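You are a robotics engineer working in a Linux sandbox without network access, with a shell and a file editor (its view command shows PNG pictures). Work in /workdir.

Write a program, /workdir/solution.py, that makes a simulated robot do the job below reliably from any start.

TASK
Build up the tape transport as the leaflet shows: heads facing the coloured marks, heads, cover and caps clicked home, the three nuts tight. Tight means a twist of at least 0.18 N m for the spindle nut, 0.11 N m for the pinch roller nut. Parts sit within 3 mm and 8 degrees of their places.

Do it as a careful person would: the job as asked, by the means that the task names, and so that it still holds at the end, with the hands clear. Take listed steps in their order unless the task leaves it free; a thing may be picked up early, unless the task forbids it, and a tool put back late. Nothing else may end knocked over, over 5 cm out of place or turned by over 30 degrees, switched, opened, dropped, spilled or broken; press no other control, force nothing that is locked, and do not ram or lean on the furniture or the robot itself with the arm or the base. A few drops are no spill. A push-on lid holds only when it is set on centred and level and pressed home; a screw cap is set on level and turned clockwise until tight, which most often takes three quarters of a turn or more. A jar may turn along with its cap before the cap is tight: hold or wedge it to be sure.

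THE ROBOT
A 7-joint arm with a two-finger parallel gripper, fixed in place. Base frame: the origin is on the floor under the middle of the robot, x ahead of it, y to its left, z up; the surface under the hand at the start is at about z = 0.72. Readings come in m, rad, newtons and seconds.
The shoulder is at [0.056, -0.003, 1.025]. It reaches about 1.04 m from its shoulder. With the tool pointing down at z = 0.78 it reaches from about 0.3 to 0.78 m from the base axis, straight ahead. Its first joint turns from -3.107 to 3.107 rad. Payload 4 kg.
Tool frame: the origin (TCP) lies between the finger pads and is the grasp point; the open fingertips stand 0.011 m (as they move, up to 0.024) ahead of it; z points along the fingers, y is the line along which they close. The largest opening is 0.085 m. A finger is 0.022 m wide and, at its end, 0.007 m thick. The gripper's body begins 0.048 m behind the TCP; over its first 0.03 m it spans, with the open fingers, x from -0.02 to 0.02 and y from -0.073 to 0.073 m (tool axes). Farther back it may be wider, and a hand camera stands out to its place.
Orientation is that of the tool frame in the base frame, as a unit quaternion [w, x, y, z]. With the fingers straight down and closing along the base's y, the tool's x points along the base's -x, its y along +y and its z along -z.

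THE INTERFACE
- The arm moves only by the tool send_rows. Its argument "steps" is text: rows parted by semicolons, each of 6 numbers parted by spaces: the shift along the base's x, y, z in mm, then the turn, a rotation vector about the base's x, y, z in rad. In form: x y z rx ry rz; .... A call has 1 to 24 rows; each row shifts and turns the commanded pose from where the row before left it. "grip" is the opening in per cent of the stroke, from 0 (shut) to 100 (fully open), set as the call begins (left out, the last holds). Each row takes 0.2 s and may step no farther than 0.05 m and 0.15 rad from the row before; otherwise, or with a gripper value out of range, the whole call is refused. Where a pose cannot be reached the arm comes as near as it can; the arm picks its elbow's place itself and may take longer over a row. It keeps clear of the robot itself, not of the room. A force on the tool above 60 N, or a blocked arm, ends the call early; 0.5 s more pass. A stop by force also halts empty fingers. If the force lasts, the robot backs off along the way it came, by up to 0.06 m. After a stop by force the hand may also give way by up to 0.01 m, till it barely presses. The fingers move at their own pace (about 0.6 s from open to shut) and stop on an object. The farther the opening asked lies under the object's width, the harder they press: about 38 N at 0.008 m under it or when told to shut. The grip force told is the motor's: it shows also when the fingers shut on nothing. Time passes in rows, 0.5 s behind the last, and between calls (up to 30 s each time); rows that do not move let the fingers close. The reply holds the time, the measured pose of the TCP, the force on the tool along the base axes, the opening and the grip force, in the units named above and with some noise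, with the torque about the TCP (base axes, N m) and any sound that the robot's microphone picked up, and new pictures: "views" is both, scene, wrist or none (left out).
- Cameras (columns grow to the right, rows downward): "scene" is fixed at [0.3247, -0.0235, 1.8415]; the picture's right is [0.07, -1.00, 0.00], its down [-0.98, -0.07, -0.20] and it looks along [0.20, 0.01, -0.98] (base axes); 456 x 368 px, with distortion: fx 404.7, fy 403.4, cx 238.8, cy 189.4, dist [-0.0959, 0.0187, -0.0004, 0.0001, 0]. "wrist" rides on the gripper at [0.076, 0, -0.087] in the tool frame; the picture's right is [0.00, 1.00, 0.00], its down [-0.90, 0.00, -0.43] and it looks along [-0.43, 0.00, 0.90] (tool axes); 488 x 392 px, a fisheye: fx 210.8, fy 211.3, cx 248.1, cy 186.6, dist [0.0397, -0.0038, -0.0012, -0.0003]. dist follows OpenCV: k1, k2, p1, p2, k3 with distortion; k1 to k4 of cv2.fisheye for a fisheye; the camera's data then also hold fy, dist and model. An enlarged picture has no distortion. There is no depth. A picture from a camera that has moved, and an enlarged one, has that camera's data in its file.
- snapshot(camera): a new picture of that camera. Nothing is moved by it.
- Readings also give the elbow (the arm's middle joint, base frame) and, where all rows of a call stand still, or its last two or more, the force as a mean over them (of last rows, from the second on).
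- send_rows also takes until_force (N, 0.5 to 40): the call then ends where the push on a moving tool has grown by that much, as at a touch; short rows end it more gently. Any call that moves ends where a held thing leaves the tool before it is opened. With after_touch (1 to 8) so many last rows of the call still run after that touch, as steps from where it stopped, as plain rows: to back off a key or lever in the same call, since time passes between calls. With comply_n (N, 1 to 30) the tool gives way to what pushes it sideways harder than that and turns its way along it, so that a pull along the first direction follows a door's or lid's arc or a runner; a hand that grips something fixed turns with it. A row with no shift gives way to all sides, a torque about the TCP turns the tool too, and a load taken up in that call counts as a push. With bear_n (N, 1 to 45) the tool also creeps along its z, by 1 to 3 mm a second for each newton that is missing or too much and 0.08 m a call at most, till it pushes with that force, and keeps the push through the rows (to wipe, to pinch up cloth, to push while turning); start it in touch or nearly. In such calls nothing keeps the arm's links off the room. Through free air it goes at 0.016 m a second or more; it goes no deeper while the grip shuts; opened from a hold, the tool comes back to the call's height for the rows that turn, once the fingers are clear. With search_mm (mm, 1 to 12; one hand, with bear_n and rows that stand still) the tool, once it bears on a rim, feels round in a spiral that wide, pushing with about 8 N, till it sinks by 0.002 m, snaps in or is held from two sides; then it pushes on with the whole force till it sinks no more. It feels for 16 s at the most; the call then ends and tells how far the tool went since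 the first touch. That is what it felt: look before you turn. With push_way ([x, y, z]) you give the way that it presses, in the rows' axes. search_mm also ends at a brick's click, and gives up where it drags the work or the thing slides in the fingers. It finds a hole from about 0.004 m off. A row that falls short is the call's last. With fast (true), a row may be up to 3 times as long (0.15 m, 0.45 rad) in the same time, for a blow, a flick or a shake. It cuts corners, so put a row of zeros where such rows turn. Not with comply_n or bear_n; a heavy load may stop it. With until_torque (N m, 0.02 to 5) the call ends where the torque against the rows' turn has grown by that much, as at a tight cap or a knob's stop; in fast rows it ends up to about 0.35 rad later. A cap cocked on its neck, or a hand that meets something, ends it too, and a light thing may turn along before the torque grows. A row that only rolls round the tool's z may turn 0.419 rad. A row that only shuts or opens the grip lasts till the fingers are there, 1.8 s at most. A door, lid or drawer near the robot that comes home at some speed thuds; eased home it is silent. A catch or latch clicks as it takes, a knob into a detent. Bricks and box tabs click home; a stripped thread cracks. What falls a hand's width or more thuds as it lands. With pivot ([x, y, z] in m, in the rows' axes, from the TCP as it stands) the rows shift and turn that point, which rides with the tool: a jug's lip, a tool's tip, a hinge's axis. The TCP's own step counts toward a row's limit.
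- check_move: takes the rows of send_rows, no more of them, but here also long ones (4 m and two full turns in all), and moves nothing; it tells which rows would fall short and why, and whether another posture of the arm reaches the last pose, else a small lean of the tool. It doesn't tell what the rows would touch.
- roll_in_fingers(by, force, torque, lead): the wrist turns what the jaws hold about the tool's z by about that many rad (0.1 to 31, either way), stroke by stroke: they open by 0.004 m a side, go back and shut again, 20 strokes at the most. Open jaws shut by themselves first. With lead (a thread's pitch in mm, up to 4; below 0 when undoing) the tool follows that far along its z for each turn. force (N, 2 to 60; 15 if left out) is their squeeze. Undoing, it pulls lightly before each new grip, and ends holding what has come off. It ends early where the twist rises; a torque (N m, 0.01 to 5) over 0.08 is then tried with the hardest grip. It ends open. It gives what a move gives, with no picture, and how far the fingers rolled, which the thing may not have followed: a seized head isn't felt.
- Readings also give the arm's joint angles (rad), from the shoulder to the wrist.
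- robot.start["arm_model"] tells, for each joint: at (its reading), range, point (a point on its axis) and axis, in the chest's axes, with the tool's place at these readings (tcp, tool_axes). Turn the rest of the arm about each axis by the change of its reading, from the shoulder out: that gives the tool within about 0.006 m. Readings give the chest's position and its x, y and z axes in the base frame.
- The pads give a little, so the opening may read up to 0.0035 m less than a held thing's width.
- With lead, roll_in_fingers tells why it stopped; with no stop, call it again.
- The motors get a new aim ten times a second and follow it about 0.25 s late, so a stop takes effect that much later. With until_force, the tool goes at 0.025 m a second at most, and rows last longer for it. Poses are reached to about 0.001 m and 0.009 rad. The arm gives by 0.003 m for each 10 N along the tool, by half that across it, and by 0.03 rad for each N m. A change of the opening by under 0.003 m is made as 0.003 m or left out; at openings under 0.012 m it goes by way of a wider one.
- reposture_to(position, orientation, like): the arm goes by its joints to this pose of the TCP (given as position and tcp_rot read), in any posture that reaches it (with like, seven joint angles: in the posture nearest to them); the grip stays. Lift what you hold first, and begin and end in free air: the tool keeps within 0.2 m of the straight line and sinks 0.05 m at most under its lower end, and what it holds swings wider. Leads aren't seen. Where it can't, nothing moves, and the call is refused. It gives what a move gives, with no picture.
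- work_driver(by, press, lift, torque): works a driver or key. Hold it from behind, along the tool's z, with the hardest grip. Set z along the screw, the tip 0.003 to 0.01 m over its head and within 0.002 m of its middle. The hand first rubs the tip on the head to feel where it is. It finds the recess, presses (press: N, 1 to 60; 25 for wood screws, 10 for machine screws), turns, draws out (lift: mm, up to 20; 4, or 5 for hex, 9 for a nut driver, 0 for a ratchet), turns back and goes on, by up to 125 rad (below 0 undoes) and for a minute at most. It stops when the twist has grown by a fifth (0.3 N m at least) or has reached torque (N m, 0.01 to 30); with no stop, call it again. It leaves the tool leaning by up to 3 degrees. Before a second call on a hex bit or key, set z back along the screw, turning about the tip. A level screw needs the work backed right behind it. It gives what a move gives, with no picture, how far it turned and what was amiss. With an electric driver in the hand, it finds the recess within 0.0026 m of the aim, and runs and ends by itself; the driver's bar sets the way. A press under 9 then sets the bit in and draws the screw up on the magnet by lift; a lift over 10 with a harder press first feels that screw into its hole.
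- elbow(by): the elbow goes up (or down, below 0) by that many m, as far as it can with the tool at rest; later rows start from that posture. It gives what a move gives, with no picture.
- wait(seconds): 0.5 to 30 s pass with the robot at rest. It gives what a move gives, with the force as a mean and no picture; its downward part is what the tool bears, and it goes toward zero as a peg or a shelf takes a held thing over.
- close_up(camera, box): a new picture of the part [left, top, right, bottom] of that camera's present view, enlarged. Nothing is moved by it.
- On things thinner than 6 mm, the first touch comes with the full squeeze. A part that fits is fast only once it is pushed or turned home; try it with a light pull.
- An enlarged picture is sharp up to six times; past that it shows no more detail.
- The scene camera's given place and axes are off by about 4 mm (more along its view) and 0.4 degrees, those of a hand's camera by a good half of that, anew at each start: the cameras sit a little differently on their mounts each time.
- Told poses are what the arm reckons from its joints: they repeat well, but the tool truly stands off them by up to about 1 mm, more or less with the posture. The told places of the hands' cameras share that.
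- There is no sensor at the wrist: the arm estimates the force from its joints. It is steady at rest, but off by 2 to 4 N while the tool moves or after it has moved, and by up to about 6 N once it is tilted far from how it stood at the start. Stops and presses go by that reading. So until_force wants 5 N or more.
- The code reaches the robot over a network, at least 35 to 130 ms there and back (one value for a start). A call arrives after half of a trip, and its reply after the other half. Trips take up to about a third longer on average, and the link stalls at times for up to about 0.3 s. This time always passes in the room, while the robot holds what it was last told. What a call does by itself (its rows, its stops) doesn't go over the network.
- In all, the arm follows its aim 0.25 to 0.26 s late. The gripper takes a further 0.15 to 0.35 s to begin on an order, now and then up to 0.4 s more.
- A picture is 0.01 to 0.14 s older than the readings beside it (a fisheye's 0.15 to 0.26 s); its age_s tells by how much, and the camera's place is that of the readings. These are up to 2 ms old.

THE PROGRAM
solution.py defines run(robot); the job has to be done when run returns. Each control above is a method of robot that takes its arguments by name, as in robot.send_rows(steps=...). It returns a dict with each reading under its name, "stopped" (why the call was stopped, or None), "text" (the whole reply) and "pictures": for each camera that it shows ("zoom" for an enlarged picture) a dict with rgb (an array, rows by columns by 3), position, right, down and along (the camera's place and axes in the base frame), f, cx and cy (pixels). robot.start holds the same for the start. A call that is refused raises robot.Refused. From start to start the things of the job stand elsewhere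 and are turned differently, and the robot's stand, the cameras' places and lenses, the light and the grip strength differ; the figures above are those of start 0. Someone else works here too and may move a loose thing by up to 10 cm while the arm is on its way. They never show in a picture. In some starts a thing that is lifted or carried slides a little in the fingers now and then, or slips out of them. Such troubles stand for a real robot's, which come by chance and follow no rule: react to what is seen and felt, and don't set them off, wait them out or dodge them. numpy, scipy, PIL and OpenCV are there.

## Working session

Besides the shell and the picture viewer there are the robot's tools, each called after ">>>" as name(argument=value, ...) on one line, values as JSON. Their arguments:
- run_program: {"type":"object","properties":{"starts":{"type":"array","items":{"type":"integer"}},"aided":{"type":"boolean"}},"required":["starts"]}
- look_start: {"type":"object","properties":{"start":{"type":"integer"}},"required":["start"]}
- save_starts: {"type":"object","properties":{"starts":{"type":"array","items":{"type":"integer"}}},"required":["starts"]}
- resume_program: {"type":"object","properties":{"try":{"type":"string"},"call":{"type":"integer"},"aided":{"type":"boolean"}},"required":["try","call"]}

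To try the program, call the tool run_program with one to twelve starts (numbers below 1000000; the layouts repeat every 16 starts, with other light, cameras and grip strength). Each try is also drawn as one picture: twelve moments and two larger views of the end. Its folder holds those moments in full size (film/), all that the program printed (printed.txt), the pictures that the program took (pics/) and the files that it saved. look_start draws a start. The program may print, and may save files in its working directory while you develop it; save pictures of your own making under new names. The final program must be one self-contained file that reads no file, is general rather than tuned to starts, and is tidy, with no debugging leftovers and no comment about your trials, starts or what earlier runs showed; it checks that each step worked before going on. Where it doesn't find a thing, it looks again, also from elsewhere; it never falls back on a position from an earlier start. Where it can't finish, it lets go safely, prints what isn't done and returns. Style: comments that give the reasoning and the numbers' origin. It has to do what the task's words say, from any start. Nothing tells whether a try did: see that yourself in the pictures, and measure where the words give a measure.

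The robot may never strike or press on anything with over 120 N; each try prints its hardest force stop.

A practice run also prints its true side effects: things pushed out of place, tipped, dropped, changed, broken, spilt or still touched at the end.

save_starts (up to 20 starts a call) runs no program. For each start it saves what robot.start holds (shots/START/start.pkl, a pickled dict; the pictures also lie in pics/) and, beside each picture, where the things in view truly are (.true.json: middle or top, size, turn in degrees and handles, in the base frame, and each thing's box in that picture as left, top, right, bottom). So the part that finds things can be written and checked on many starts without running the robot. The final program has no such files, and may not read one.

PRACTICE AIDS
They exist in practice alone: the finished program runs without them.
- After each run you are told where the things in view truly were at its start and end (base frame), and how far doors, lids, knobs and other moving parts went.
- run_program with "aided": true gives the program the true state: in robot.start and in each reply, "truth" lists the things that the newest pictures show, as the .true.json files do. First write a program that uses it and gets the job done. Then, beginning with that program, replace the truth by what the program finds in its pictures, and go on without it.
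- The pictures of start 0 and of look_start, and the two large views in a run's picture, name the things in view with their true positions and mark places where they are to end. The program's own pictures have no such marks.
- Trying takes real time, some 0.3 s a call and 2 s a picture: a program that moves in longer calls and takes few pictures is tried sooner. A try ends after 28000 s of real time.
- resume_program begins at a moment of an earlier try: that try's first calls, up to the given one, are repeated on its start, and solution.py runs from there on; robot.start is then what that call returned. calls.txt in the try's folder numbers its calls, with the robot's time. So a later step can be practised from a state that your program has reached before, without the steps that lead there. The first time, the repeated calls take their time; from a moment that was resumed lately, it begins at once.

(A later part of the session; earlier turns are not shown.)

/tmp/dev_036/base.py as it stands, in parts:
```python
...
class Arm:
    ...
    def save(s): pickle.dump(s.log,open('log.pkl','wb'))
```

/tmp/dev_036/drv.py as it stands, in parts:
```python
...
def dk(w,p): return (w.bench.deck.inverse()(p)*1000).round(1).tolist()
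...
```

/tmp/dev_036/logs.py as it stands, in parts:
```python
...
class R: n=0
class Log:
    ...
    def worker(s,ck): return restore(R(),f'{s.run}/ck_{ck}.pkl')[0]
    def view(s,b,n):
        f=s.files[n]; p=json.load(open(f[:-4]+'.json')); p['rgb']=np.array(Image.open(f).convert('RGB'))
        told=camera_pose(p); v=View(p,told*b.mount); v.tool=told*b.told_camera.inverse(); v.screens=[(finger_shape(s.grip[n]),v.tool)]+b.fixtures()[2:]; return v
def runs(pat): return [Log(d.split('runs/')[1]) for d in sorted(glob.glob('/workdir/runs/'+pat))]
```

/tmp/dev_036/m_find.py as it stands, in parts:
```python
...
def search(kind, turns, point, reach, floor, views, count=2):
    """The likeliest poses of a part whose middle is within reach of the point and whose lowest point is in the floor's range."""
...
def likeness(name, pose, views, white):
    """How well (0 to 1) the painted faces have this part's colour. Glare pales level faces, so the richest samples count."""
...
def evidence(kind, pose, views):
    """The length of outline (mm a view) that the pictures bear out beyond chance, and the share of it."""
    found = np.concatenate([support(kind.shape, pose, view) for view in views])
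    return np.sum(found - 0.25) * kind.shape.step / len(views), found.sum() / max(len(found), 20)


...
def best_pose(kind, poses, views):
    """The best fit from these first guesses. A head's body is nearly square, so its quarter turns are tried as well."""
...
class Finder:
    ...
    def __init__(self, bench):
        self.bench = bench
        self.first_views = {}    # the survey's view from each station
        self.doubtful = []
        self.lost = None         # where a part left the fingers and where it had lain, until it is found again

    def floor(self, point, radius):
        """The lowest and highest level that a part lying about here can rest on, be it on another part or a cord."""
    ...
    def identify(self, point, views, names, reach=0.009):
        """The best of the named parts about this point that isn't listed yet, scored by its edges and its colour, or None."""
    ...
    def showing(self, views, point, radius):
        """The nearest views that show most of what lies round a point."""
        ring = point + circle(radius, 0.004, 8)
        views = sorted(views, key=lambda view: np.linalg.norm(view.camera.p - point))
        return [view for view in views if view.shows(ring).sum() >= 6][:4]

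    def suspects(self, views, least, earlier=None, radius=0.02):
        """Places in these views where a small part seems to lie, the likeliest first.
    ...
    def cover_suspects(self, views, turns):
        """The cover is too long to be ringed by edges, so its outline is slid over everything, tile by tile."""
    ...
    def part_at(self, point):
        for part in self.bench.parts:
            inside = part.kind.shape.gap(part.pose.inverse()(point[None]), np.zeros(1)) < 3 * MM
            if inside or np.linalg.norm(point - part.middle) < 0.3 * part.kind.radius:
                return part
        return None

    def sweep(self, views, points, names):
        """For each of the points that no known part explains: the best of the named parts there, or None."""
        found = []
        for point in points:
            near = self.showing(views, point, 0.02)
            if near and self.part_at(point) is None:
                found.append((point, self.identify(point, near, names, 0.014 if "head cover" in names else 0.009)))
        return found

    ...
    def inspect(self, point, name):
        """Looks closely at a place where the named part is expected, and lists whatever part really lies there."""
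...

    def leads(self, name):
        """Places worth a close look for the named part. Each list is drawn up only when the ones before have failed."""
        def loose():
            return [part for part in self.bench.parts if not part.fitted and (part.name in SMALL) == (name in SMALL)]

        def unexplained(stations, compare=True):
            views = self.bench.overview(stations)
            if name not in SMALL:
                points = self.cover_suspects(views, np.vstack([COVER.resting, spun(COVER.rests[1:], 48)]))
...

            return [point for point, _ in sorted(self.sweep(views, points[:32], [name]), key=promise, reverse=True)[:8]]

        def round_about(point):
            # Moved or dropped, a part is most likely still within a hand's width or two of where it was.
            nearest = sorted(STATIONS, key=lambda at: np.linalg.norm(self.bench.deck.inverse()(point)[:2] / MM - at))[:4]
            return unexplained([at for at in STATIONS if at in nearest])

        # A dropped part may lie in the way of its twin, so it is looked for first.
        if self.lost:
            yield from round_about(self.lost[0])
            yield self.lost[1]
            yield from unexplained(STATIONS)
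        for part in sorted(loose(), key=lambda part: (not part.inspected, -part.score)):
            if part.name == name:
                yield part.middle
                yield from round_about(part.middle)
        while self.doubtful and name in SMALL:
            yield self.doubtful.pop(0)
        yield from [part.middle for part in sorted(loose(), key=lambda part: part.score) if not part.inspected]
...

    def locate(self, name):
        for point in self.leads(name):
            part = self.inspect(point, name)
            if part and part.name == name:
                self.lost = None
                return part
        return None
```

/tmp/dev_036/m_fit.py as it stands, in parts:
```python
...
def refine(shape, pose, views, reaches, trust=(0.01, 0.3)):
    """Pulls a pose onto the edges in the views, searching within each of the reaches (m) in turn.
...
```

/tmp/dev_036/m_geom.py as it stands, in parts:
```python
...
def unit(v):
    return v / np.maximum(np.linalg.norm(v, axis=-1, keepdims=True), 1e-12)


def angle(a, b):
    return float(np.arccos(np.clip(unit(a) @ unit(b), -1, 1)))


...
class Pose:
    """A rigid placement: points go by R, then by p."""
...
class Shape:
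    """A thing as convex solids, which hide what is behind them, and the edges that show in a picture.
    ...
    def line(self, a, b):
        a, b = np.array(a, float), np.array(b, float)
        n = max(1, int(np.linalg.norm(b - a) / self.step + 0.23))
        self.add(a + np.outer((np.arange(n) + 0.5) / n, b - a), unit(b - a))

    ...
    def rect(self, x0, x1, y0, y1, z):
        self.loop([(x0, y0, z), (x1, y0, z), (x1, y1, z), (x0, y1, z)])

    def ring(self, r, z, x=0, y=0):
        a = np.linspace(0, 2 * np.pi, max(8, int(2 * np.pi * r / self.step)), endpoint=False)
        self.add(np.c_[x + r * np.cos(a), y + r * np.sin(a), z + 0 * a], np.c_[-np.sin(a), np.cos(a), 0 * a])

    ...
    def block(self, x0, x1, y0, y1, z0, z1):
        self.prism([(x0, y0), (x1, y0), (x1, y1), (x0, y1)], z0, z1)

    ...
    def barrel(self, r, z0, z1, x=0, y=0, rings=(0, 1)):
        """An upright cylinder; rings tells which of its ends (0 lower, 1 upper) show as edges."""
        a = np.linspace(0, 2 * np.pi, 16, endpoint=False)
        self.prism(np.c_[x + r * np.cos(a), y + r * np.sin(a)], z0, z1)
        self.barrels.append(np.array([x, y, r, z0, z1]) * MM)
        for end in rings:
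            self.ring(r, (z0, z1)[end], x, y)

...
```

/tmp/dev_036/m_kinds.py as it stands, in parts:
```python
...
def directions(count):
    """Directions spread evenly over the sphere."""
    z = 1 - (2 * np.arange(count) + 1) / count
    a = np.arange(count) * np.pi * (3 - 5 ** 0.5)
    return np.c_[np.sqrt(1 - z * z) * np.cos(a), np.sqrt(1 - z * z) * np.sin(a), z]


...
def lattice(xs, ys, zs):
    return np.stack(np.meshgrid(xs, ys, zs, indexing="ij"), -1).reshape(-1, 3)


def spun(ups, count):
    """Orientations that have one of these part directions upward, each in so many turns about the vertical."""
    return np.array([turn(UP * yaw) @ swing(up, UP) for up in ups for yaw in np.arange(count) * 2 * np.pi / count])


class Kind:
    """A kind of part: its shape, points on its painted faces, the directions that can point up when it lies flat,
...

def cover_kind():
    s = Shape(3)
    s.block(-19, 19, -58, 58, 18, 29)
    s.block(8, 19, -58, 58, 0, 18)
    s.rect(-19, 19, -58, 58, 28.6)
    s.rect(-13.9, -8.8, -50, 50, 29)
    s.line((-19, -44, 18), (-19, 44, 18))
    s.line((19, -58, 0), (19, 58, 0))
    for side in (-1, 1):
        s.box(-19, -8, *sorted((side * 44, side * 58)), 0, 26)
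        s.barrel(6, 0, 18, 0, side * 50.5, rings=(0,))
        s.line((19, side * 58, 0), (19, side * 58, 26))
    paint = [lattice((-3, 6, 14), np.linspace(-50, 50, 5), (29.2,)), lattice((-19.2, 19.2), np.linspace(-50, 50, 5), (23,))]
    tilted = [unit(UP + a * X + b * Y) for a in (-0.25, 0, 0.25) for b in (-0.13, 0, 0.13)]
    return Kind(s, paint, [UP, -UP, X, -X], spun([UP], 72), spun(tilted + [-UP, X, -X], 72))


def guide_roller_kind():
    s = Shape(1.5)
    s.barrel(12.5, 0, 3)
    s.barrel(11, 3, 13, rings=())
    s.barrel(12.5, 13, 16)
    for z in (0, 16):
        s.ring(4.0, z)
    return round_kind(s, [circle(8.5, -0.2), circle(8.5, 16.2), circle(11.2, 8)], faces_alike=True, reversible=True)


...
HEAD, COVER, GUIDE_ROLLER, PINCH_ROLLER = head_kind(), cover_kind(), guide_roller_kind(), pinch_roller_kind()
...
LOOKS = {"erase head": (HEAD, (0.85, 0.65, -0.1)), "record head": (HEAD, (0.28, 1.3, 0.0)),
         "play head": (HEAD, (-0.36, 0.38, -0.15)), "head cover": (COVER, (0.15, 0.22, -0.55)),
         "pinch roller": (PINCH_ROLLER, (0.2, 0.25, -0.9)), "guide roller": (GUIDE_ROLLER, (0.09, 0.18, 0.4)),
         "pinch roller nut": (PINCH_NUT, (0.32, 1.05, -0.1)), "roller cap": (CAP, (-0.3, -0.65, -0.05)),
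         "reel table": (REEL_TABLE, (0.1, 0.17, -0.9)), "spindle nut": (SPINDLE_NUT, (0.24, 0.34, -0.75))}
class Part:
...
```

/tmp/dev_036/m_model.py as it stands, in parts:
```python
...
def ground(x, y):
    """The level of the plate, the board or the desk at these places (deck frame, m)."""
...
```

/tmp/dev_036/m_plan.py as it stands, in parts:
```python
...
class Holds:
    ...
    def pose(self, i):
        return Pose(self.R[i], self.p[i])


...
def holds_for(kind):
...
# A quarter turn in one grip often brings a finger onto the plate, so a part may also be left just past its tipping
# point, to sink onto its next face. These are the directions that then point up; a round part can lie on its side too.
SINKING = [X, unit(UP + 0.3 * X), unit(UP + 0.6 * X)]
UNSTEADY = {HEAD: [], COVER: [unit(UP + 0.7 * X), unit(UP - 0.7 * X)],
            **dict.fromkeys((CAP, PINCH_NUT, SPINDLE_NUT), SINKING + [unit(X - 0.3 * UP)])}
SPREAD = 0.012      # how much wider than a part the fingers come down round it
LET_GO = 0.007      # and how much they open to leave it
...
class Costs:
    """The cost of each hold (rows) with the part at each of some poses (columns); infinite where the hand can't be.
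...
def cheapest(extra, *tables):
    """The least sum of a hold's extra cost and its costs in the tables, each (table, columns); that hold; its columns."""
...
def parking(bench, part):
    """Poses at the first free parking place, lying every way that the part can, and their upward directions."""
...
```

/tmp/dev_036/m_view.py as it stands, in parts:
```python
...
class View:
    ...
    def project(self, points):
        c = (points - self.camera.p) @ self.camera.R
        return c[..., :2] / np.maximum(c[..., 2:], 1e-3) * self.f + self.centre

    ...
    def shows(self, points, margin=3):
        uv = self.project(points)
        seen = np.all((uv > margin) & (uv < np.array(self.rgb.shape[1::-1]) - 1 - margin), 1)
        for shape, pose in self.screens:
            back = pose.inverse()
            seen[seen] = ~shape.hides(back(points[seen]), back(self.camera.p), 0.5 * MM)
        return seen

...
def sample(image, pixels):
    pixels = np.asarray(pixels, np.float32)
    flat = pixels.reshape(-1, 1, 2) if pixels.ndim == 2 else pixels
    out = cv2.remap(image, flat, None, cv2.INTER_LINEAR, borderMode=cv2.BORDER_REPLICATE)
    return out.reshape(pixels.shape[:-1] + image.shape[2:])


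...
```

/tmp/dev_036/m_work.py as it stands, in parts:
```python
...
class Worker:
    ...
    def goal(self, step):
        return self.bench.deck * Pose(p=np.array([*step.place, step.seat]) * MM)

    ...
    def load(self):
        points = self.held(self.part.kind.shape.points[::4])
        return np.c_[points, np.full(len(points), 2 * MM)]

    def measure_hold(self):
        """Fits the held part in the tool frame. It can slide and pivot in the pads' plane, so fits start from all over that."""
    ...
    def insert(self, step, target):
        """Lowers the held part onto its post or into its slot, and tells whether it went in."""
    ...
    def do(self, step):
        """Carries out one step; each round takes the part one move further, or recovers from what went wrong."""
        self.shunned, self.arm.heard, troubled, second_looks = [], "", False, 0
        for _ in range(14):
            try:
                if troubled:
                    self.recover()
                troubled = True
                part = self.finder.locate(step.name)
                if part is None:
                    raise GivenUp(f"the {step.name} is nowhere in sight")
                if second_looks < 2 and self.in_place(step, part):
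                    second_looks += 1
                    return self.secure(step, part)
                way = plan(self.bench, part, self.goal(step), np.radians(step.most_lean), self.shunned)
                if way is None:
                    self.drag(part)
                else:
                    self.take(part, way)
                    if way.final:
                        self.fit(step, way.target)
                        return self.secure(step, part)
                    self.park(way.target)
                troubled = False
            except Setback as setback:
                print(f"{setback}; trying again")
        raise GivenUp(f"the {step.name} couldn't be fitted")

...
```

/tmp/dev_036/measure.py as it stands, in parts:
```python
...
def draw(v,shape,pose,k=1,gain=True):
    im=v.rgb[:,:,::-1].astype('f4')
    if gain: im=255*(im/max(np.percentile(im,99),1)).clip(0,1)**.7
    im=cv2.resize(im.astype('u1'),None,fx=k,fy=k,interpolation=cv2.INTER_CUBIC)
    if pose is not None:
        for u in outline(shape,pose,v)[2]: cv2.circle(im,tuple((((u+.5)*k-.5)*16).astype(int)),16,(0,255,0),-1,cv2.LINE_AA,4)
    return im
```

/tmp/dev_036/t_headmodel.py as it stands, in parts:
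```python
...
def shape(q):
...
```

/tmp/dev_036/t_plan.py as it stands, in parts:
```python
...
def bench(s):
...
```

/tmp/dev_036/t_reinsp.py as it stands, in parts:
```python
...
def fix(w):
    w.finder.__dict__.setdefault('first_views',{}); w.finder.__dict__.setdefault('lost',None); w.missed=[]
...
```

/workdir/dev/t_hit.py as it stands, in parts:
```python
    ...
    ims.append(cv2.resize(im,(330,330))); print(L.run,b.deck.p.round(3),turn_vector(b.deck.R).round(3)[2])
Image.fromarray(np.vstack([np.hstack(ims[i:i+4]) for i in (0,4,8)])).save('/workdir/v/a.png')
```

```bash
cd /workdir/dev; cat > t_l8.py <<'E'
from logs import *
import m_find
L=Log('036_start17'); k=9; T=np.array([-63.1,-154.7,10]); O=[O for O in L.over[1:] if len(O['ups'])>=15 and O['k']==k][0]
w=L.worker(O['ck']); b=w.bench; f=w.finder
first=[f.first_views[a] for a in STATIONS]; now=[L.view(b,n) for n in O['ups'][:15]]
for v in now: v.screens+=[(p.kind.shape,p.pose) for p in b.parts if p.fitted]
i,j=round((T[0]+368)/2),round((T[1]+540)/2)
enc=m_find.enclosure; ims=[]
def e2(view,before,deck,spots,radius):
    o=enc(view,before,deck,spots,radius)
    if unit(view.camera.p-b.deck(T*MM))[2]>.7:
        print(dk(w,view.camera.p),o[i-2:i+3,j-2:j+3].max().round(2),spots[i,j]); ims.append(np.vstack([np.repeat(np.clip(o[i-30:i+30,j-30:j+30,None]*400,0,255),3,2).astype(np.uint8),sample(view.rgb,view.project(deck(spots[i-30:i+30,j-30:j+30])))]))
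        c=deck(spots[::3,::3])[i//3-2:i//3+3,j//3-2:j//3+3].reshape(-1,3)+UP*.006
        print(view.shows(c,20).reshape(5,5)[2]*1,before.shows(c,20).reshape(5,5)[2]*1)
    return o
m_find.enclosure=e2
f.suspects(now,0.1,first)
Image.fromarray(cv2.resize(np.hstack(ims),None,fx=4,fy=4,interpolation=0)).save('/workdir/v/a.png')
E
OMP_NUM_THREADS=1 python t_l8.py
```

```text
[-40.4, -402.0, 286.7] 0.67 [-0.064 -0.154  0.01 ]
[1 1 1 1 1] [0 0 0 0 0]
[142.5, -202.6, 288.3] -0.06 [-0.064 -0.154  0.01 ]
[0 0 0 0 0] [0 0 0 0 0]
[-37.9, -203.7, 288.9] 0.57 [-0.064 -0.154  0.01 ]
[1 1 1 1 1] [1 1 1 1 1]
[-217.2, -203.0, 288.3] 0.5 [-0.064 -0.154  0.01 ]
[1 1 1 1 1] [1 1 1 1 1]
[-217.2, -2.5, 288.7] 0.71 [-0.064 -0.154  0.01 ]
[0 0 1 1 1] [0 0 1 1 1]
[-36.3, -1.9, 288.6] 0.62 [-0.064 -0.154  0.01 ]
[0 0 0 0 0] [0 0 0 0 0]
[143.5, -1.2, 288.4] -0.0 [-0.064 -0.154  0.01 ]
[0 0 0 0 0] [0 0 0 0 0]
```

View /workdir/v/a.png

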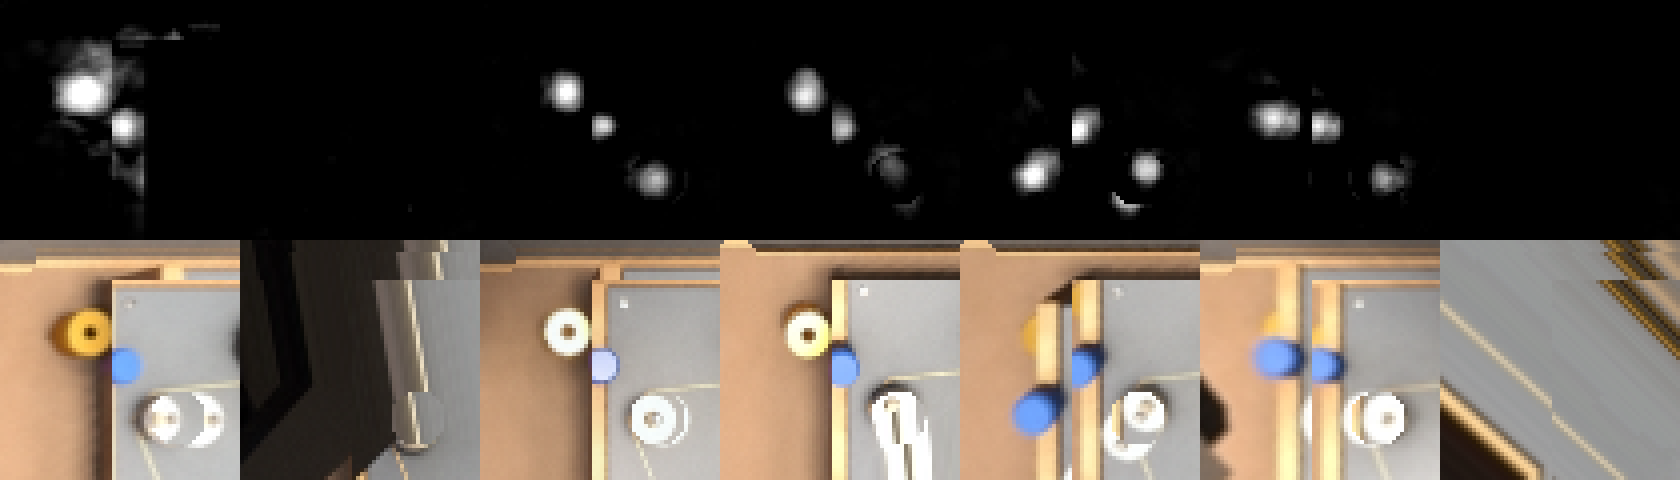

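```bash
cd /workdir/dev; cat > t_l8.py <<'E'
from logs import *
from t_reinsp import fix
for L in runs('03[56]_start*'):
  for O in L.over[1:]:
    if O['k']!=3 or len(O['ups']) not in (4,15): continue
    w=L.worker(O['ck']); fix(w); b=w.bench; f=w.finder
    first=[L.view(b,n) for n in L.over[0]['ups'][:15]]; now=[L.view(b,n) for n in O['ups'][:15]]
    first=[min(first,key=lambda u:np.linalg.norm(u.camera.p-v.camera.p)) for v in now]
    if max(np.linalg.norm(a.camera.p-c.camera.p) for a,c in zip(first,now))>.045: continue
    for v in now: v.screens+=[(p.kind.shape,p.pose) for p in b.parts if p.fitted]
    b.parts=[p for p in b.parts if p.name!='head cover']
    I=[I for I in L.inspects if I['n']>O['ups'][-1]][0]; T=b.deck(I['at'])+I['truth']['off']
    for r in (.04,.066):
        pts=f.suspects(now,0.1,first,r)
        print(L.run,len(now),I['truth']['tilt'],r,len(pts),[round(np.linalg.norm((p-T)[:2])*1000) for p in pts[:10]],flush=True)
E
OMP_NUM_THREADS=1 python t_l8.py
```

```text
035_start10 15 0.0 0.04 10 [93, 91, 38, 85, 30, 38, 10, 426, 365, 409]
035_start10 15 0.0 0.066 14 [26, 93, 91, 447, 10, 394, 83, 46, 361, 36]
036_start12 4 11.0 0.04 2 [47, 315]
036_start12 4 11.0 0.066 2 [313, 51]
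036_start14 4 1.0 0.04 5 [96, 115, 139, 51, 55]
036_start14 4 1.0 0.066 8 [96, 116, 140, 51, 56, 16, 271, 20]
036_start17 4 0.0 0.04 0 []
036_start17 4 0.0 0.066 0 []
036_start24 4 90.0 0.04 5 [71, 49, 83, 49, 103]
036_start24 4 90.0 0.066 7 [72, 83, 47, 49, 103, 15, 272]
036_start26 4 0.0 0.04 5 [87, 73, 71, 42, 45]
036_start26 4 0.0 0.066 5 [87, 73, 69, 38, 43]
036_start27 4 9.0 0.04 6 [209, 253, 40, 232, 30, 20]
036_start27 4 9.0 0.066 6 [209, 253, 12, 24, 39, 232]
036_start36 4 172.0 0.04 7 [47, 189, 242, 214, 47, 257, 197]
036_start36 4 172.0 0.066 7 [47, 189, 242, 214, 33, 188, 238]
036_start36 15 172.0 0.04 5 [47, 47, 244, 191, 216]
036_start36 15 172.0 0.066 14 [243, 47, 47, 216, 192, 751, 388, 411, 371, 367]
036_start36 15 172.0 0.04 6 [245, 47, 191, 47, 215, 362]
036_start36 15 172.0 0.066 16 [245, 215, 47, 191, 47, 378, 362, 400, 425, 707]
```

```bash
cd /workdir/dev; cat > t_l15.py <<'E'
from logs import *
import m_plan
L=Log('036_start15'); I=[I for I in L.inspects if I['n']==95][0]
w=L.worker(I['ck']); b=w.bench; b.parts=[p for p in b.parts if p.name!='erase head']
V=[L.view(b,n) for n in I['ups']]; b.close_views=lambda p,r:V
p=w.finder.inspect(b.deck(I['at']),'erase head'); print(p.pose.R[2].round(2),p.score)
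holds=holds_for(HEAD); goal=w.goal(JOB[0]); square=-holds.R[:,2,2]
fitting=Costs(b,p,holds,[goal],LET_GO,square>np.cos(np.radians(42)+.01),6*(1-square[:,None])).whole
taking=Costs(b,p,holds,[p.pose],SPREAD).whole
print('direct',cheapest(holds.cost,taking,fitting)[0])
places,ups=parking(b,p)
leaving=Costs(b,p,holds,places,LET_GO,np.isfinite(taking[0].cost).any(1)); retaking=Costs(b,p,holds,places,SPREAD,np.isfinite(fitting[0].cost).any(1))
res={}
for k,(pl,up) in enumerate(zip(places,ups)):
    c=np.array([k]); res.setdefault(tuple(up.round(2).tolist()),[]).append((cheapest(holds.cost,taking,(leaving,c))[0],cheapest(holds.cost,(retaking,c),fitting)[0]))
for k,v in res.items(): print(k,len(v),np.min(v,0).round(1),np.sum(v,1).min().round(1))
for wd in np.unique(holds.width):
    print(wd,'take',cheapest(np.where(holds.width==wd,holds.cost,np.inf),taking)[0],'fit',cheapest(np.where(holds.width==wd,holds.cost,np.inf),fitting)[0])
Image.fromarray(np.hstack([cv2.resize(v.rgb,(400,400)) for v in V])).save('/workdir/v/a.png')
E
OMP_NUM_THREADS=1 python t_l15.py
```

```text
[0.61 0.02 0.79] 0.5048107459110281
direct inf
(0.0, 1.0, 0.0) 24 [inf 5.2] inf
(-0.0, -1.0, -0.0) 24 [inf 5.3] inf
(-1.0, -0.0, -0.0) 24 [inf inf] inf
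(-0.0, -0.0, -1.0) 24 [inf inf] inf
(0.61, 0.02, 0.79) 24 [0.7 inf] inf
0.018000000000000002 take 0.6931086767908968 fit inf
0.023 take inf fit 0.4972282232528188
0.029 take inf fit inf
```

View /workdir/v/a.png

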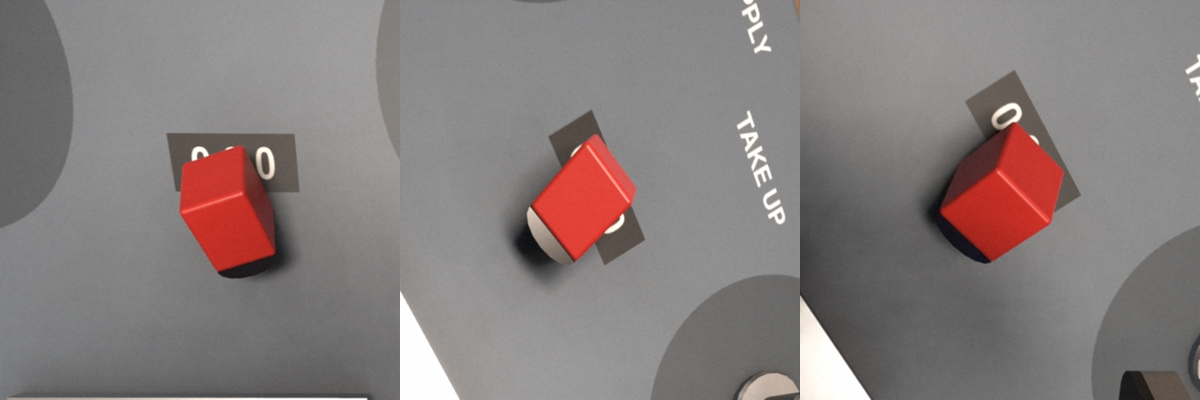

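```bash
cd /workdir/dev; cat t_chain.py; cat > t_l8.py <<'E'
from logs import *
L=Log('036_start36'); O=[O for O in L.over[1:] if len(O['ups'])>=15 and O['k']==3][0]
w=L.worker(O['ck']); b=w.bench; f=w.finder; b.parts=[p for p in b.parts if p.name!='head cover']
now=[L.view(b,n) for n in O['ups'][:15]]
T=b.deck(np.array([32.6,217.6,-18.5])*MM); near=f.showing(now,T,.05); print(len(near),[len(f.showing(now,b.deck(np.array([x,y,ground(x,y)+.015])),.05)) for x,y in [(0,.2),(.1,.2)]])
ims=[]
for nm,turns in (('flat',np.vstack([COVER.resting, spun(COVER.rests[1:], 48)])),('all',spun(directions(150),36))):
    t0=time.time()
    for match,pose in search(COVER,turns,T,.052,f.floor(T,.07),near):
        pose=refine(COVER.shape, pose, near, np.geomspace(8, 1.5, 6) * MM, (0.006, 0.15))
        print(nm,round(match,2),dk(w,pose(COVER.middle)),pose.R[2].round(2),np.round(evidence(COVER,pose,near),2),round(likeness('head cover',pose,near,b.white),2),round(time.time()-t0,1))
I=[I for I in L.inspects if I['n']==450][0]; V=[L.view(b,n) for n in I['ups']]
for nm,turns in (('askew',COVER.askew),('all',spun(directions(150),36))):
    for match,pose in search(COVER,turns,T,.03,f.floor(T,.07),V,3):
        pose=refine(COVER.shape, pose, V, np.geomspace(8, .7, 10) * MM, (0.004, 0.15))
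        print('close',nm,round(match,2),dk(w,pose(COVER.middle)),pose.R[2].round(2),np.round(evidence(COVER,pose,V),2),round(likeness('head cover',pose,V,b.white),2))
        ims.append(pose)
Image.fromarray(np.hstack([cv2.resize(draw(v,COVER.shape,ims[3])[...,::-1],(488,488)) for v in V]+[near[0].rgb[:488,:488]])).save('/workdir/v/a.png')
E
OMP_NUM_THREADS=1 python t_l8.py
```

```text
"""do the turn-over plans converge?"""
import sys,time,glob
from drv import *
class R: n=0
rng=np.random.default_rng(int(sys.argv[1]))
run=sorted(glob.glob('/workdir/runs/023_*'))[int(sys.argv[1])]; cks=sorted(glob.glob(run+'/ck_*'),key=lambda f:int(f.split('_')[-1][:-4]))
def lay(b,K,Rm,xy):
    P=(K.shape.points-K.middle)@Rm.T; return b.deck*Pose(Rm,np.r_[xy,ground(*xy)-P[:,2].min()]-Rm@K.middle)
def nm(u): return {(0,0,1):'U',(0,0,-1):'D',(1,0,0):'X',(-1,0,0):'x',(0,1,0):'Y',(0,-1,0):'y'}.get(tuple(np.round(u,2)),str(np.round(u,1)))
for k,ups in ((7,[-UP,-UP,X]),(12,[-UP,-UP,X])):
  o=[]
  for up in ups:
    w,_=restore(R(),cks[k].split('runs/')[1]); b=w.bench; step=JOB[k]; K=LOOKS[step.name][0]; b.cords=np.zeros((0,3)); b.parts=[p for p in b.parts if p.fitted]
    part=Part(step.name,lay(b,K,turn(UP*rng.uniform(0,6.28))@swing(up,UP),np.array([0.0,-.27]))); b.parts.append(part); s=nm(up)
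    for _ in range(5):
        try: way=plan(b,part,w.goal(step),np.radians(step.most_lean))
        except Setback: s+=' NOWAY'; break
        if way.final: s+=' F'; break
        T=b.deck.inverse()*way.target; u=T.R[2]; rest=max([UP,-UP,X,-X,Y,-Y],key=lambda r:r@u); s+=f'>{nm(u)}({way.cost:.0f})'
        part.pose=lay(b,K,swing(T.R@rest,UP)@T.R,T(K.middle)[:2])
    o.append(s)
  print(step.name,' | '.join(o))
3 [2, 2]
flat 0.46 [9.6, 181.3, 46.3] [0.03 0.01 1.  ] [42.24  0.32] 0.96 0.5
flat 0.39 [23.3, 181.5, 19.7] [ 0.13 -0.15  0.98] [85.49  0.39] 0.86 0.6
all 0.45 [23.4, 180.5, 6.7] [-0.06  0.17  0.98] [105.37   0.45] 0.96 2.1
all 0.44 [30.2, 178.6, 22.2] [0.82 0.53 0.22] [99.85  0.47] 0.45 2.2
close askew 0.36 [32.4, 211.3, 3.2] [ 0.99 -0.01 -0.11] [-12.11   0.22] 0.98
close askew 0.34 [32.0, 218.5, -19.8] [-0.09  0.1  -0.99] [151.43   0.5 ] 0.94
close askew 0.33 [32.2, 219.0, -21.2] [ 0.09 -0.06 -0.99] [92.95  0.41] 0.94
close all 0.34 [35.4, 206.7, 24.3] [ 1.   -0.    0.06] [-18.83   0.2 ] 0.98
close all 0.33 [32.2, 213.9, -0.3] [ 0.97  0.   -0.25] [-10.86   0.22] 0.99
close all 0.32 [32.5, 216.3, -15.6] [0.49 0.   0.87] [-5.76  0.24] 1.0
```

View /workdir/v/a.png

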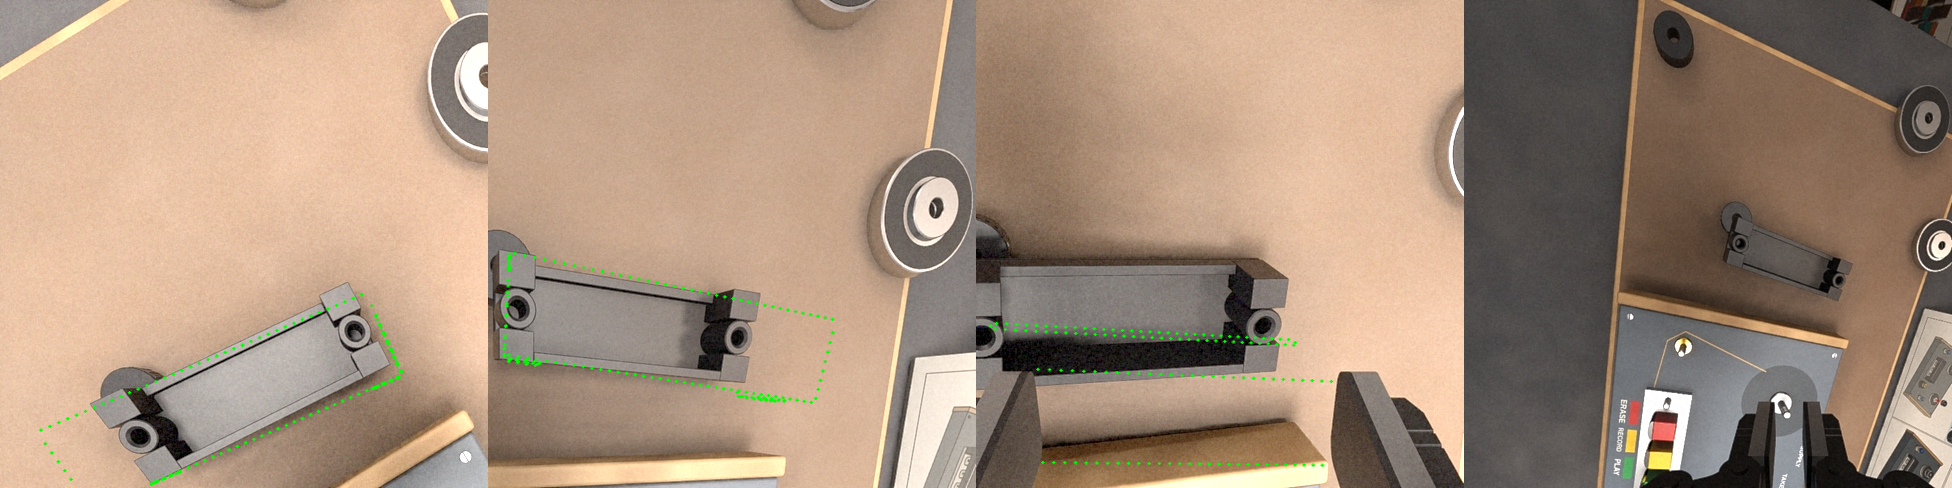

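```bash
cd /workdir/dev; python - <<'E'
s=open('m_kinds.py').read()
old=s[s.index('def cover_kind'):s.index('def guide_roller_kind')]
new='''def cover_kind():
    s = Shape(3)
    s.block(-19, 19, -58, 58, 18, 29)
    s.block(16, 19, -58, 58, 0, 18)
    s.rect(-19, 19, -58, 58, 28.6)
    s.rect(-13.9, -8.8, -50, 50, 29)
    for x, z in (-19, 18), (-16, 18), (16, 0), (19, 0):
        s.line((x, -44, z), (x, 44, z))
    for side in (-1, 1):
        for legs in (-19, -8), (8, 19):
            s.block(*legs, *sorted((side * 44, side * 58)), 0, 18)
            s.rect(*legs, *sorted((side * 44, side * 58)), 0)
        for x, y, top in (-19, 58, 26), (19, 58, 26), (-19, 44, 18), (-8, 58, 26), (8, 58, 26), (-8, 44, 18), (8, 44, 18):
            s.line((x, side * y, 0), (x, side * y, top))
        s.barrel(6, 0, 18, 0, side * 50.5, rings=(0,))
        s.ring(3.6, 0, 0, side * 50.5)
    paint = [lattice((-3, 6, 14), np.linspace(-50, 50, 5), (29.2,)), lattice((-19.2, 19.2), np.linspace(-50, 50, 5), (23,))]
    tilted = [unit(up + a * X + b * Y) for up in (UP, -UP) for a in (-0.25, 0, 0.25) for b in (-0.13, 0, 0.13)]
    return Kind(s, paint, [UP, -UP, X, -X], spun([UP], 72), spun(tilted + [X, -X], 72))


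'''
open('m_kinds.py','w').write(s.replace(old,new))
E
cat > t_l8.py <<'E'
from logs import *
L=Log('036_start36'); I=[I for I in L.inspects if I['n']==450][0]
w=L.worker(I['ck']); b=w.bench; f=w.finder; b.parts=[p for p in b.parts if p.name!='head cover']
T=b.deck(np.array([32.6,217.6,-18.5])*MM); V=[L.view(b,n) for n in I['ups']]
p=f.identify(T,V,['head cover'],.03); pose=best_pose(COVER,[p.pose],V); print(dk(w,pose(COVER.middle)),pose.R[2].round(2),evidence(COVER,pose,V))
ims=[]
for v in V:
    im=draw(v,COVER.shape,pose)[...,::-1]; k=im.shape[0]/v.rgb.shape[0]; c=(v.project(T)*k).astype(int); r=int(170*k)
    im=np.pad(im,((r,r),(r,r),(0,0)))[c[1]+r//2:c[1]+r+r//2,c[0]:c[0]+2*r]; ims.append(cv2.resize(im,(1200,600)))
Image.fromarray(np.vstack(ims)).save('/workdir/v/a.png')
E
OMP_NUM_THREADS=1 python t_l8.py
```

```text
[32.1, 218.4, -19.7] [-0.08  0.1  -0.99] (np.float64(202.02281640270016), np.float64(0.4811473871884441))
```

View /workdir/v/a.png

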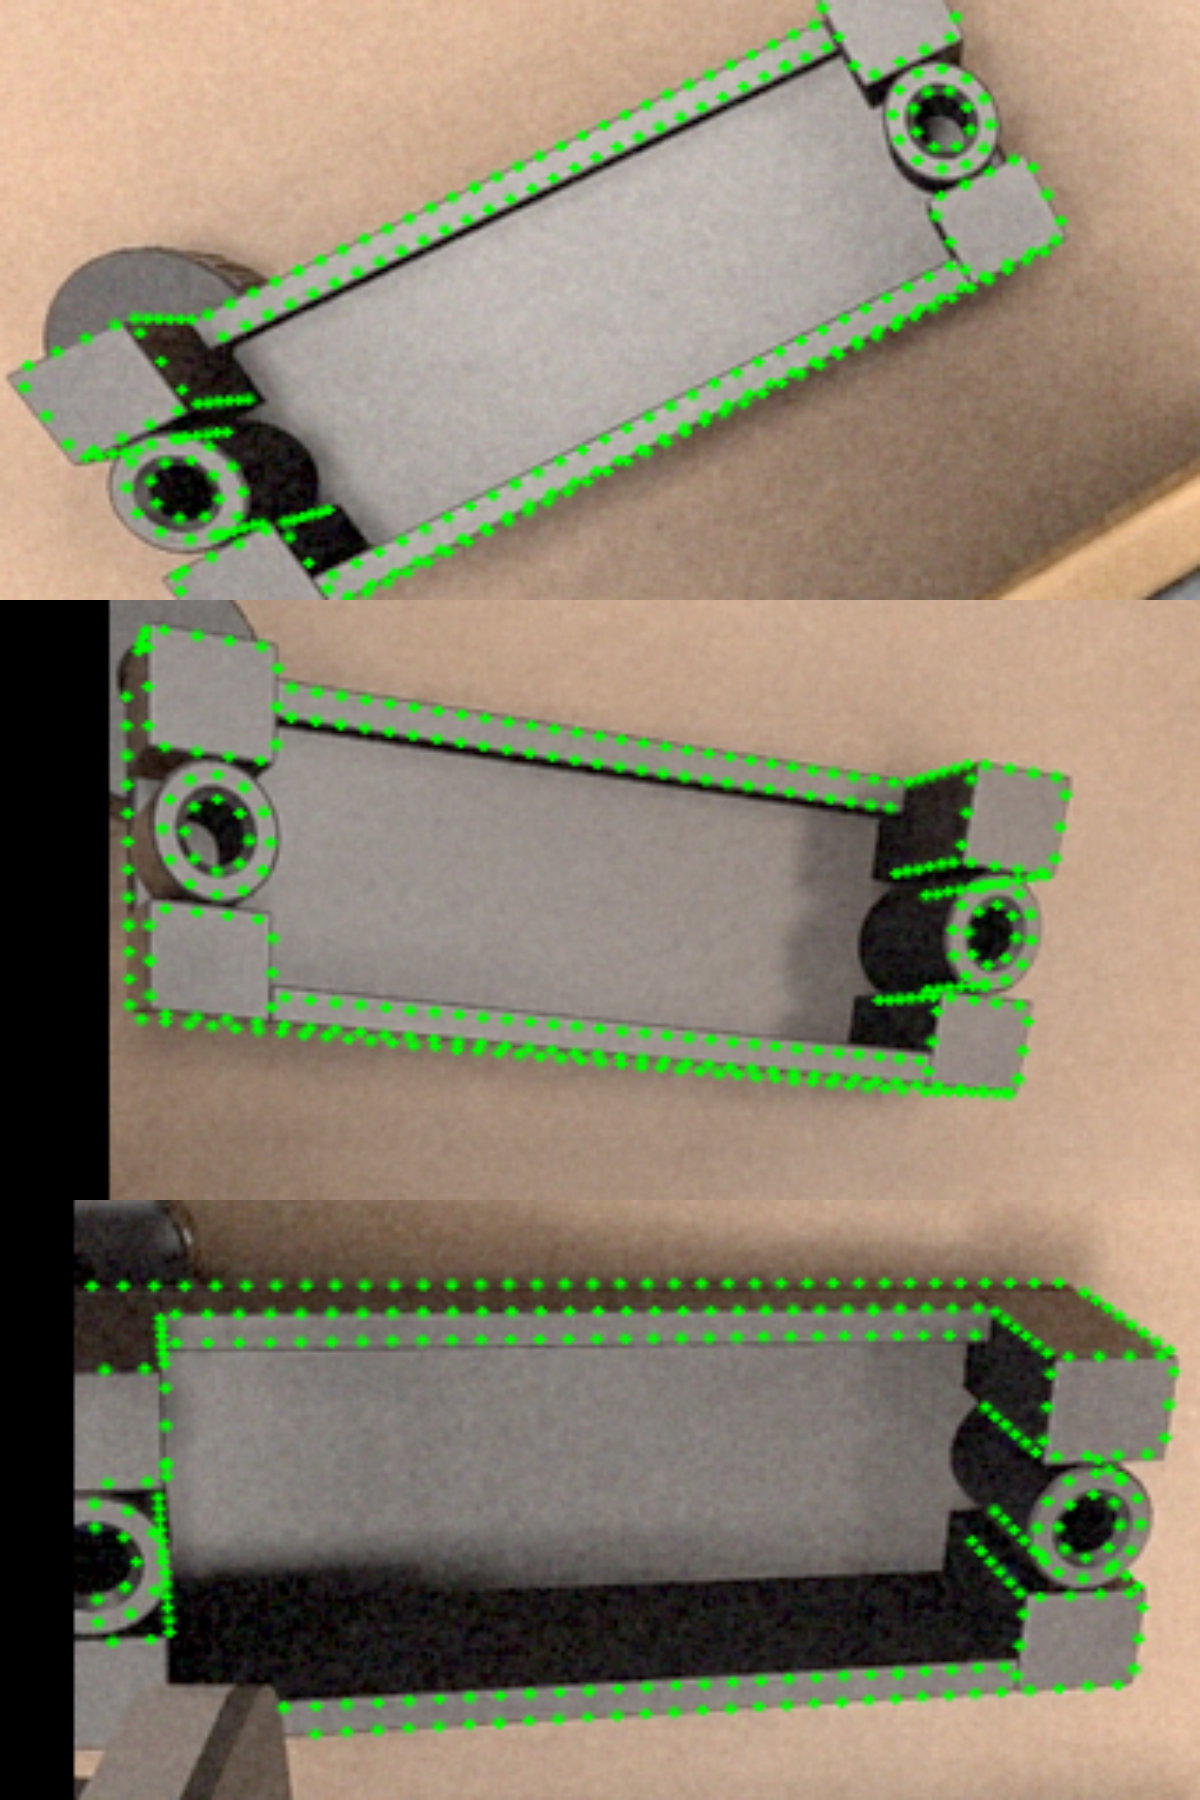

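```bash
cd /workdir/dev; python - <<'E'
s=open('m_kinds.py').read()
s=s.replace("s.block(16, 19, -58, 58, 0, 18)","s.block(15, 19, -58, 58, 0, 18)").replace("(-19, 18), (-16, 18), (16, 0), (19, 0)","(-19, 18), (-15, 18), (15, 0), (19, 0)")
s=s.replace("s.barrel(6, 0, 18, 0, side * 50.5, rings=(0,))","s.barrel(7.2, 0, 18, 0, side * 50.5, rings=(0,))").replace("s.ring(3.6, 0, 0, side * 50.5)","s.ring(4.4, 0, 0, side * 50.5)")
open('m_kinds.py','w').write(s)
s=open('m_plan.py').read()
s=s.replace('''# point, to sink onto its next face. These are the directions that then point up; a round part can lie on its side too.''','''# point, to sink onto its next face. These are the directions that then point up; a round part can lie on its side too,
# and a head on its curved face.''').replace("UNSTEADY = {HEAD: [],","UNSTEADY = {HEAD: [X],")
open('m_plan.py','w').write(s)
s=open('m_find.py').read()
s=s.replace('''            near = self.showing(views, point, 0.02)
            if near and self.part_at(point) is None:
                found.append((point, self.identify(point, near, names, 0.014 if "head cover" in names else 0.009)))
''','''            if self.part_at(point) is None:
                near, reach = self.showing(views, point, 0.02), 0.014 if "head cover" in names else 0.009
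                found.append((point, self.identify(point, near, names, reach) if near else None))
''')
s=s.replace('''        self.lost = None         # where a part left the fingers and where it had lain, until it is found again''','''        self.lost = None         # where a part left the fingers and where it had lain, until it is found again''')
s=s.replace('''    def leads(self, name):''','''    def leads(self, name, goal):''')
s=s.replace('''        # A dropped part may lie in the way of its twin, so it is looked for first.
        if self.lost:
            yield from round_about(self.lost[0])
''','''        # A dropped part may lie in the way of its twin, so it is looked for first. Over its post, it may have slid onto it.
        if self.lost:
            if np.linalg.norm((self.lost[0] - goal)[:2]) < 0.03:
                yield goal
            yield from round_about(self.lost[0])
''')
s=s.replace('''    def locate(self, name):
        for point in self.leads(name):''','''    def locate(self, name, goal):
        for point in self.leads(name, goal):''')
open('m_find.py','w').write(s)
s=open('m_work.py').read()
s=s.replace("self.finder.locate(step.name)","self.finder.locate(step.name, self.goal(step)(LOOKS[step.name][0].middle))")
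open('m_work.py','w').write(s)
E
cat > t_cov3.py <<'E'
import sys,os
if len(sys.argv)>1: sys.path.insert(0,sys.argv[1])
from logs import *
from t_reinsp import fix
import m_kinds; print(m_kinds.__file__)
E=[];H=[]
for L in runs('03[56]_start*'):
    for I in L.inspects:
        if I['name']!='head cover' or not I['truth'] or np.linalg.norm(I['truth']['off'][:2])>.02: continue
        w=L.worker(I['ck']); fix(w); b=w.bench; V=[L.view(b,n) for n in I['ups']]; b.close_views=lambda p,r:V
        at=b.deck(I['at']); p=w.finder.inspect(at,'head cover'); t=I['truth']
        if p is None: print('none',L.run,I['n'],t['tilt']); continue
        dy=(np.degrees(np.arctan2(p.pose.R[1,1],p.pose.R[0,1]))-180-t['yaw']+180)%360-180
        E.append([*((at+t['off']-p.middle)*1000),dy if t['tilt']<20 else 0,np.degrees(angle(p.pose.z,UP))-t['tilt'],p.score,t['tilt']])
    for f in glob.glob(L.dir+'/held_*.pkl'):
        name,v,h0,h1,T=pickle.load(open(f,'rb'))
        if name!='head cover' or not T: continue
        w=L.worker(L.inspects[0]['ck']); w.part=Part(name,Pose()); w.held=h0; w.arm.pose=v.tool; w.bench.look=lambda *a:copy.copy(v); v.screens=v.screens[:1]
        sh=w.measure_hold(); H.append([*(v.tool.R.T@(np.array(T[0]['centre'])-v.tool(w.held(COVER.middle)))*1000),sh,np.degrees(angle((v.tool*w.held).z,UP))-T[0].get('tilt',0)])
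E=np.array(E);H=np.array(H); up=E[:,6]<20
print(len(E),'insp mean',E[up].mean(0).round(2),'sd',E[up].std(0).round(2),'min score',E[up,5].min().round(2)); print(E[~up].round(2))
print(len(H),'held mean',H.mean(0).round(2),'sd',H.std(0).round(2),'min',H[:,3].min().round(2))
E
(OMP_NUM_THREADS=1 python t_cov3.py /tmp/dev_036 > /tmp/cov_old.txt 2>&1 &) ; OMP_NUM_THREADS=1 python t_cov3.py; sleep 20; cat /tmp/cov_old.txt
```

```text
/workdir/dev/m_kinds.py
40 insp mean [ 0.05  0.33 -1.17 -0.02  1.95  0.65  2.59] sd [ 1.11  1.08  0.68  0.33 10.61  0.08  5.03] min score 0.48
[[ 0.22  0.34  0.47  0.    0.    0.57 90.  ]]
27 held mean [-0.36  0.12  0.63  0.71  0.55] sd [0.92 0.62 1.04 0.06 0.79] min 0.58
/tmp/dev_036/m_kinds.py
40 insp mean [ 0.06  0.33 -1.18 -0.02  1.97  0.64  2.59] sd [ 1.11  1.08  0.68  0.33 10.63  0.09  5.03] min score 0.47
[[ 0.28  0.29  0.5   0.    0.    0.58 90.  ]]
27 held mean [-0.37  0.11  0.59  0.7   0.55] sd [0.94 0.63 1.05 0.06 0.83] min 0.59
```

```bash
cd /workdir/dev; sed -i "s/^        E.append(\[/        if abs(np.degrees(angle(p.pose.z,UP))-t['tilt'])>5: print('OUT',L.run,I['n'],t,p.pose.R[2].round(2),p.score,dk(w,p.middle))\n        E.append([/" t_cov3.py; (OMP_NUM_THREADS=1 python t_cov3.py | grep OUT > /tmp/cov_new.txt 2>&1 &); cat > t_l8.py <<'E'
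from logs import *
from t_reinsp import fix
for L in runs('03[56]_start*'):
  for O in L.over[1:]:
    if O['k']!=3 or len(O['ups']) not in (4,15): continue
    w=L.worker(O['ck']); fix(w); b=w.bench; f=w.finder
    now=[L.view(b,n) for n in O['ups'][:15]]
    for v in now: v.screens+=[(p.kind.shape,p.pose) for p in b.parts if p.fitted]
    b.parts=[p for p in b.parts if p.name!='head cover']
    I=[I for I in L.inspects if I['n']>O['ups'][-1]][0]; T=b.deck(I['at'])+I['truth']['off']; t0=time.process_time()
    pts=f.cover_suspects(now,np.vstack([COVER.resting, spun(COVER.rests[1:], 48)]))
    print(L.run,len(now),I['truth']['tilt'],np.round(dk(w,T)),[round(np.linalg.norm((p-T)[:2])*1000) for p in pts[:10]],round(time.process_time()-t0),flush=True)
E
OMP_NUM_THREADS=1 timeout 560 python t_l8.py; while pgrep -f t_cov3 >/dev/null; do sleep 3; done; cat /tmp/cov_new.txt
```

```text
035_start10 15 0.0 [31. 12. 13.] [363, 8, 366, 391] 8
036_start12 4 11.0 [210. 287. -29.] [1, 385, 40, 135] 2
036_start14 4 1.0 [ 19. 112.  16.] [1, 210, 93, 244] 2
036_start17 4 0.0 [156. 316. -26.] [1, 323, 82, 0] 3
036_start24 4 90.0 [ 8. 73. 19.] [223, 409, 239, 33] 3
036_start26 4 0.0 [17. -1. 14.] [1, 329, 109, 211] 3
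036_start27 4 9.0 [ 90. 202. -18.] [227, 253, 3, 210] 3
036_start36 4 172.0 [ 33. 218. -18.] [162, 172, 279, 167] 3
036_start36 15 172.0 [ 33. 218. -18.] [171, 101, 324, 171] 9
036_start36 15 172.0 [ 33. 218. -18.] [173, 543, 183, 411] 9
036_start36 15 172.0 [ 33. 218. -18.] [493, 484, 65, 493] 9
OUT 036_start24 333 {'off': array([-0.0053,  0.0073, -0.0031]), 'yaw': -134.0, 'tilt': 18.0, 'z': [0.772, 0.811]} [1.   0.01 0.08] 0.5286289027899691 [17.1, 2.1, 20.7]
```

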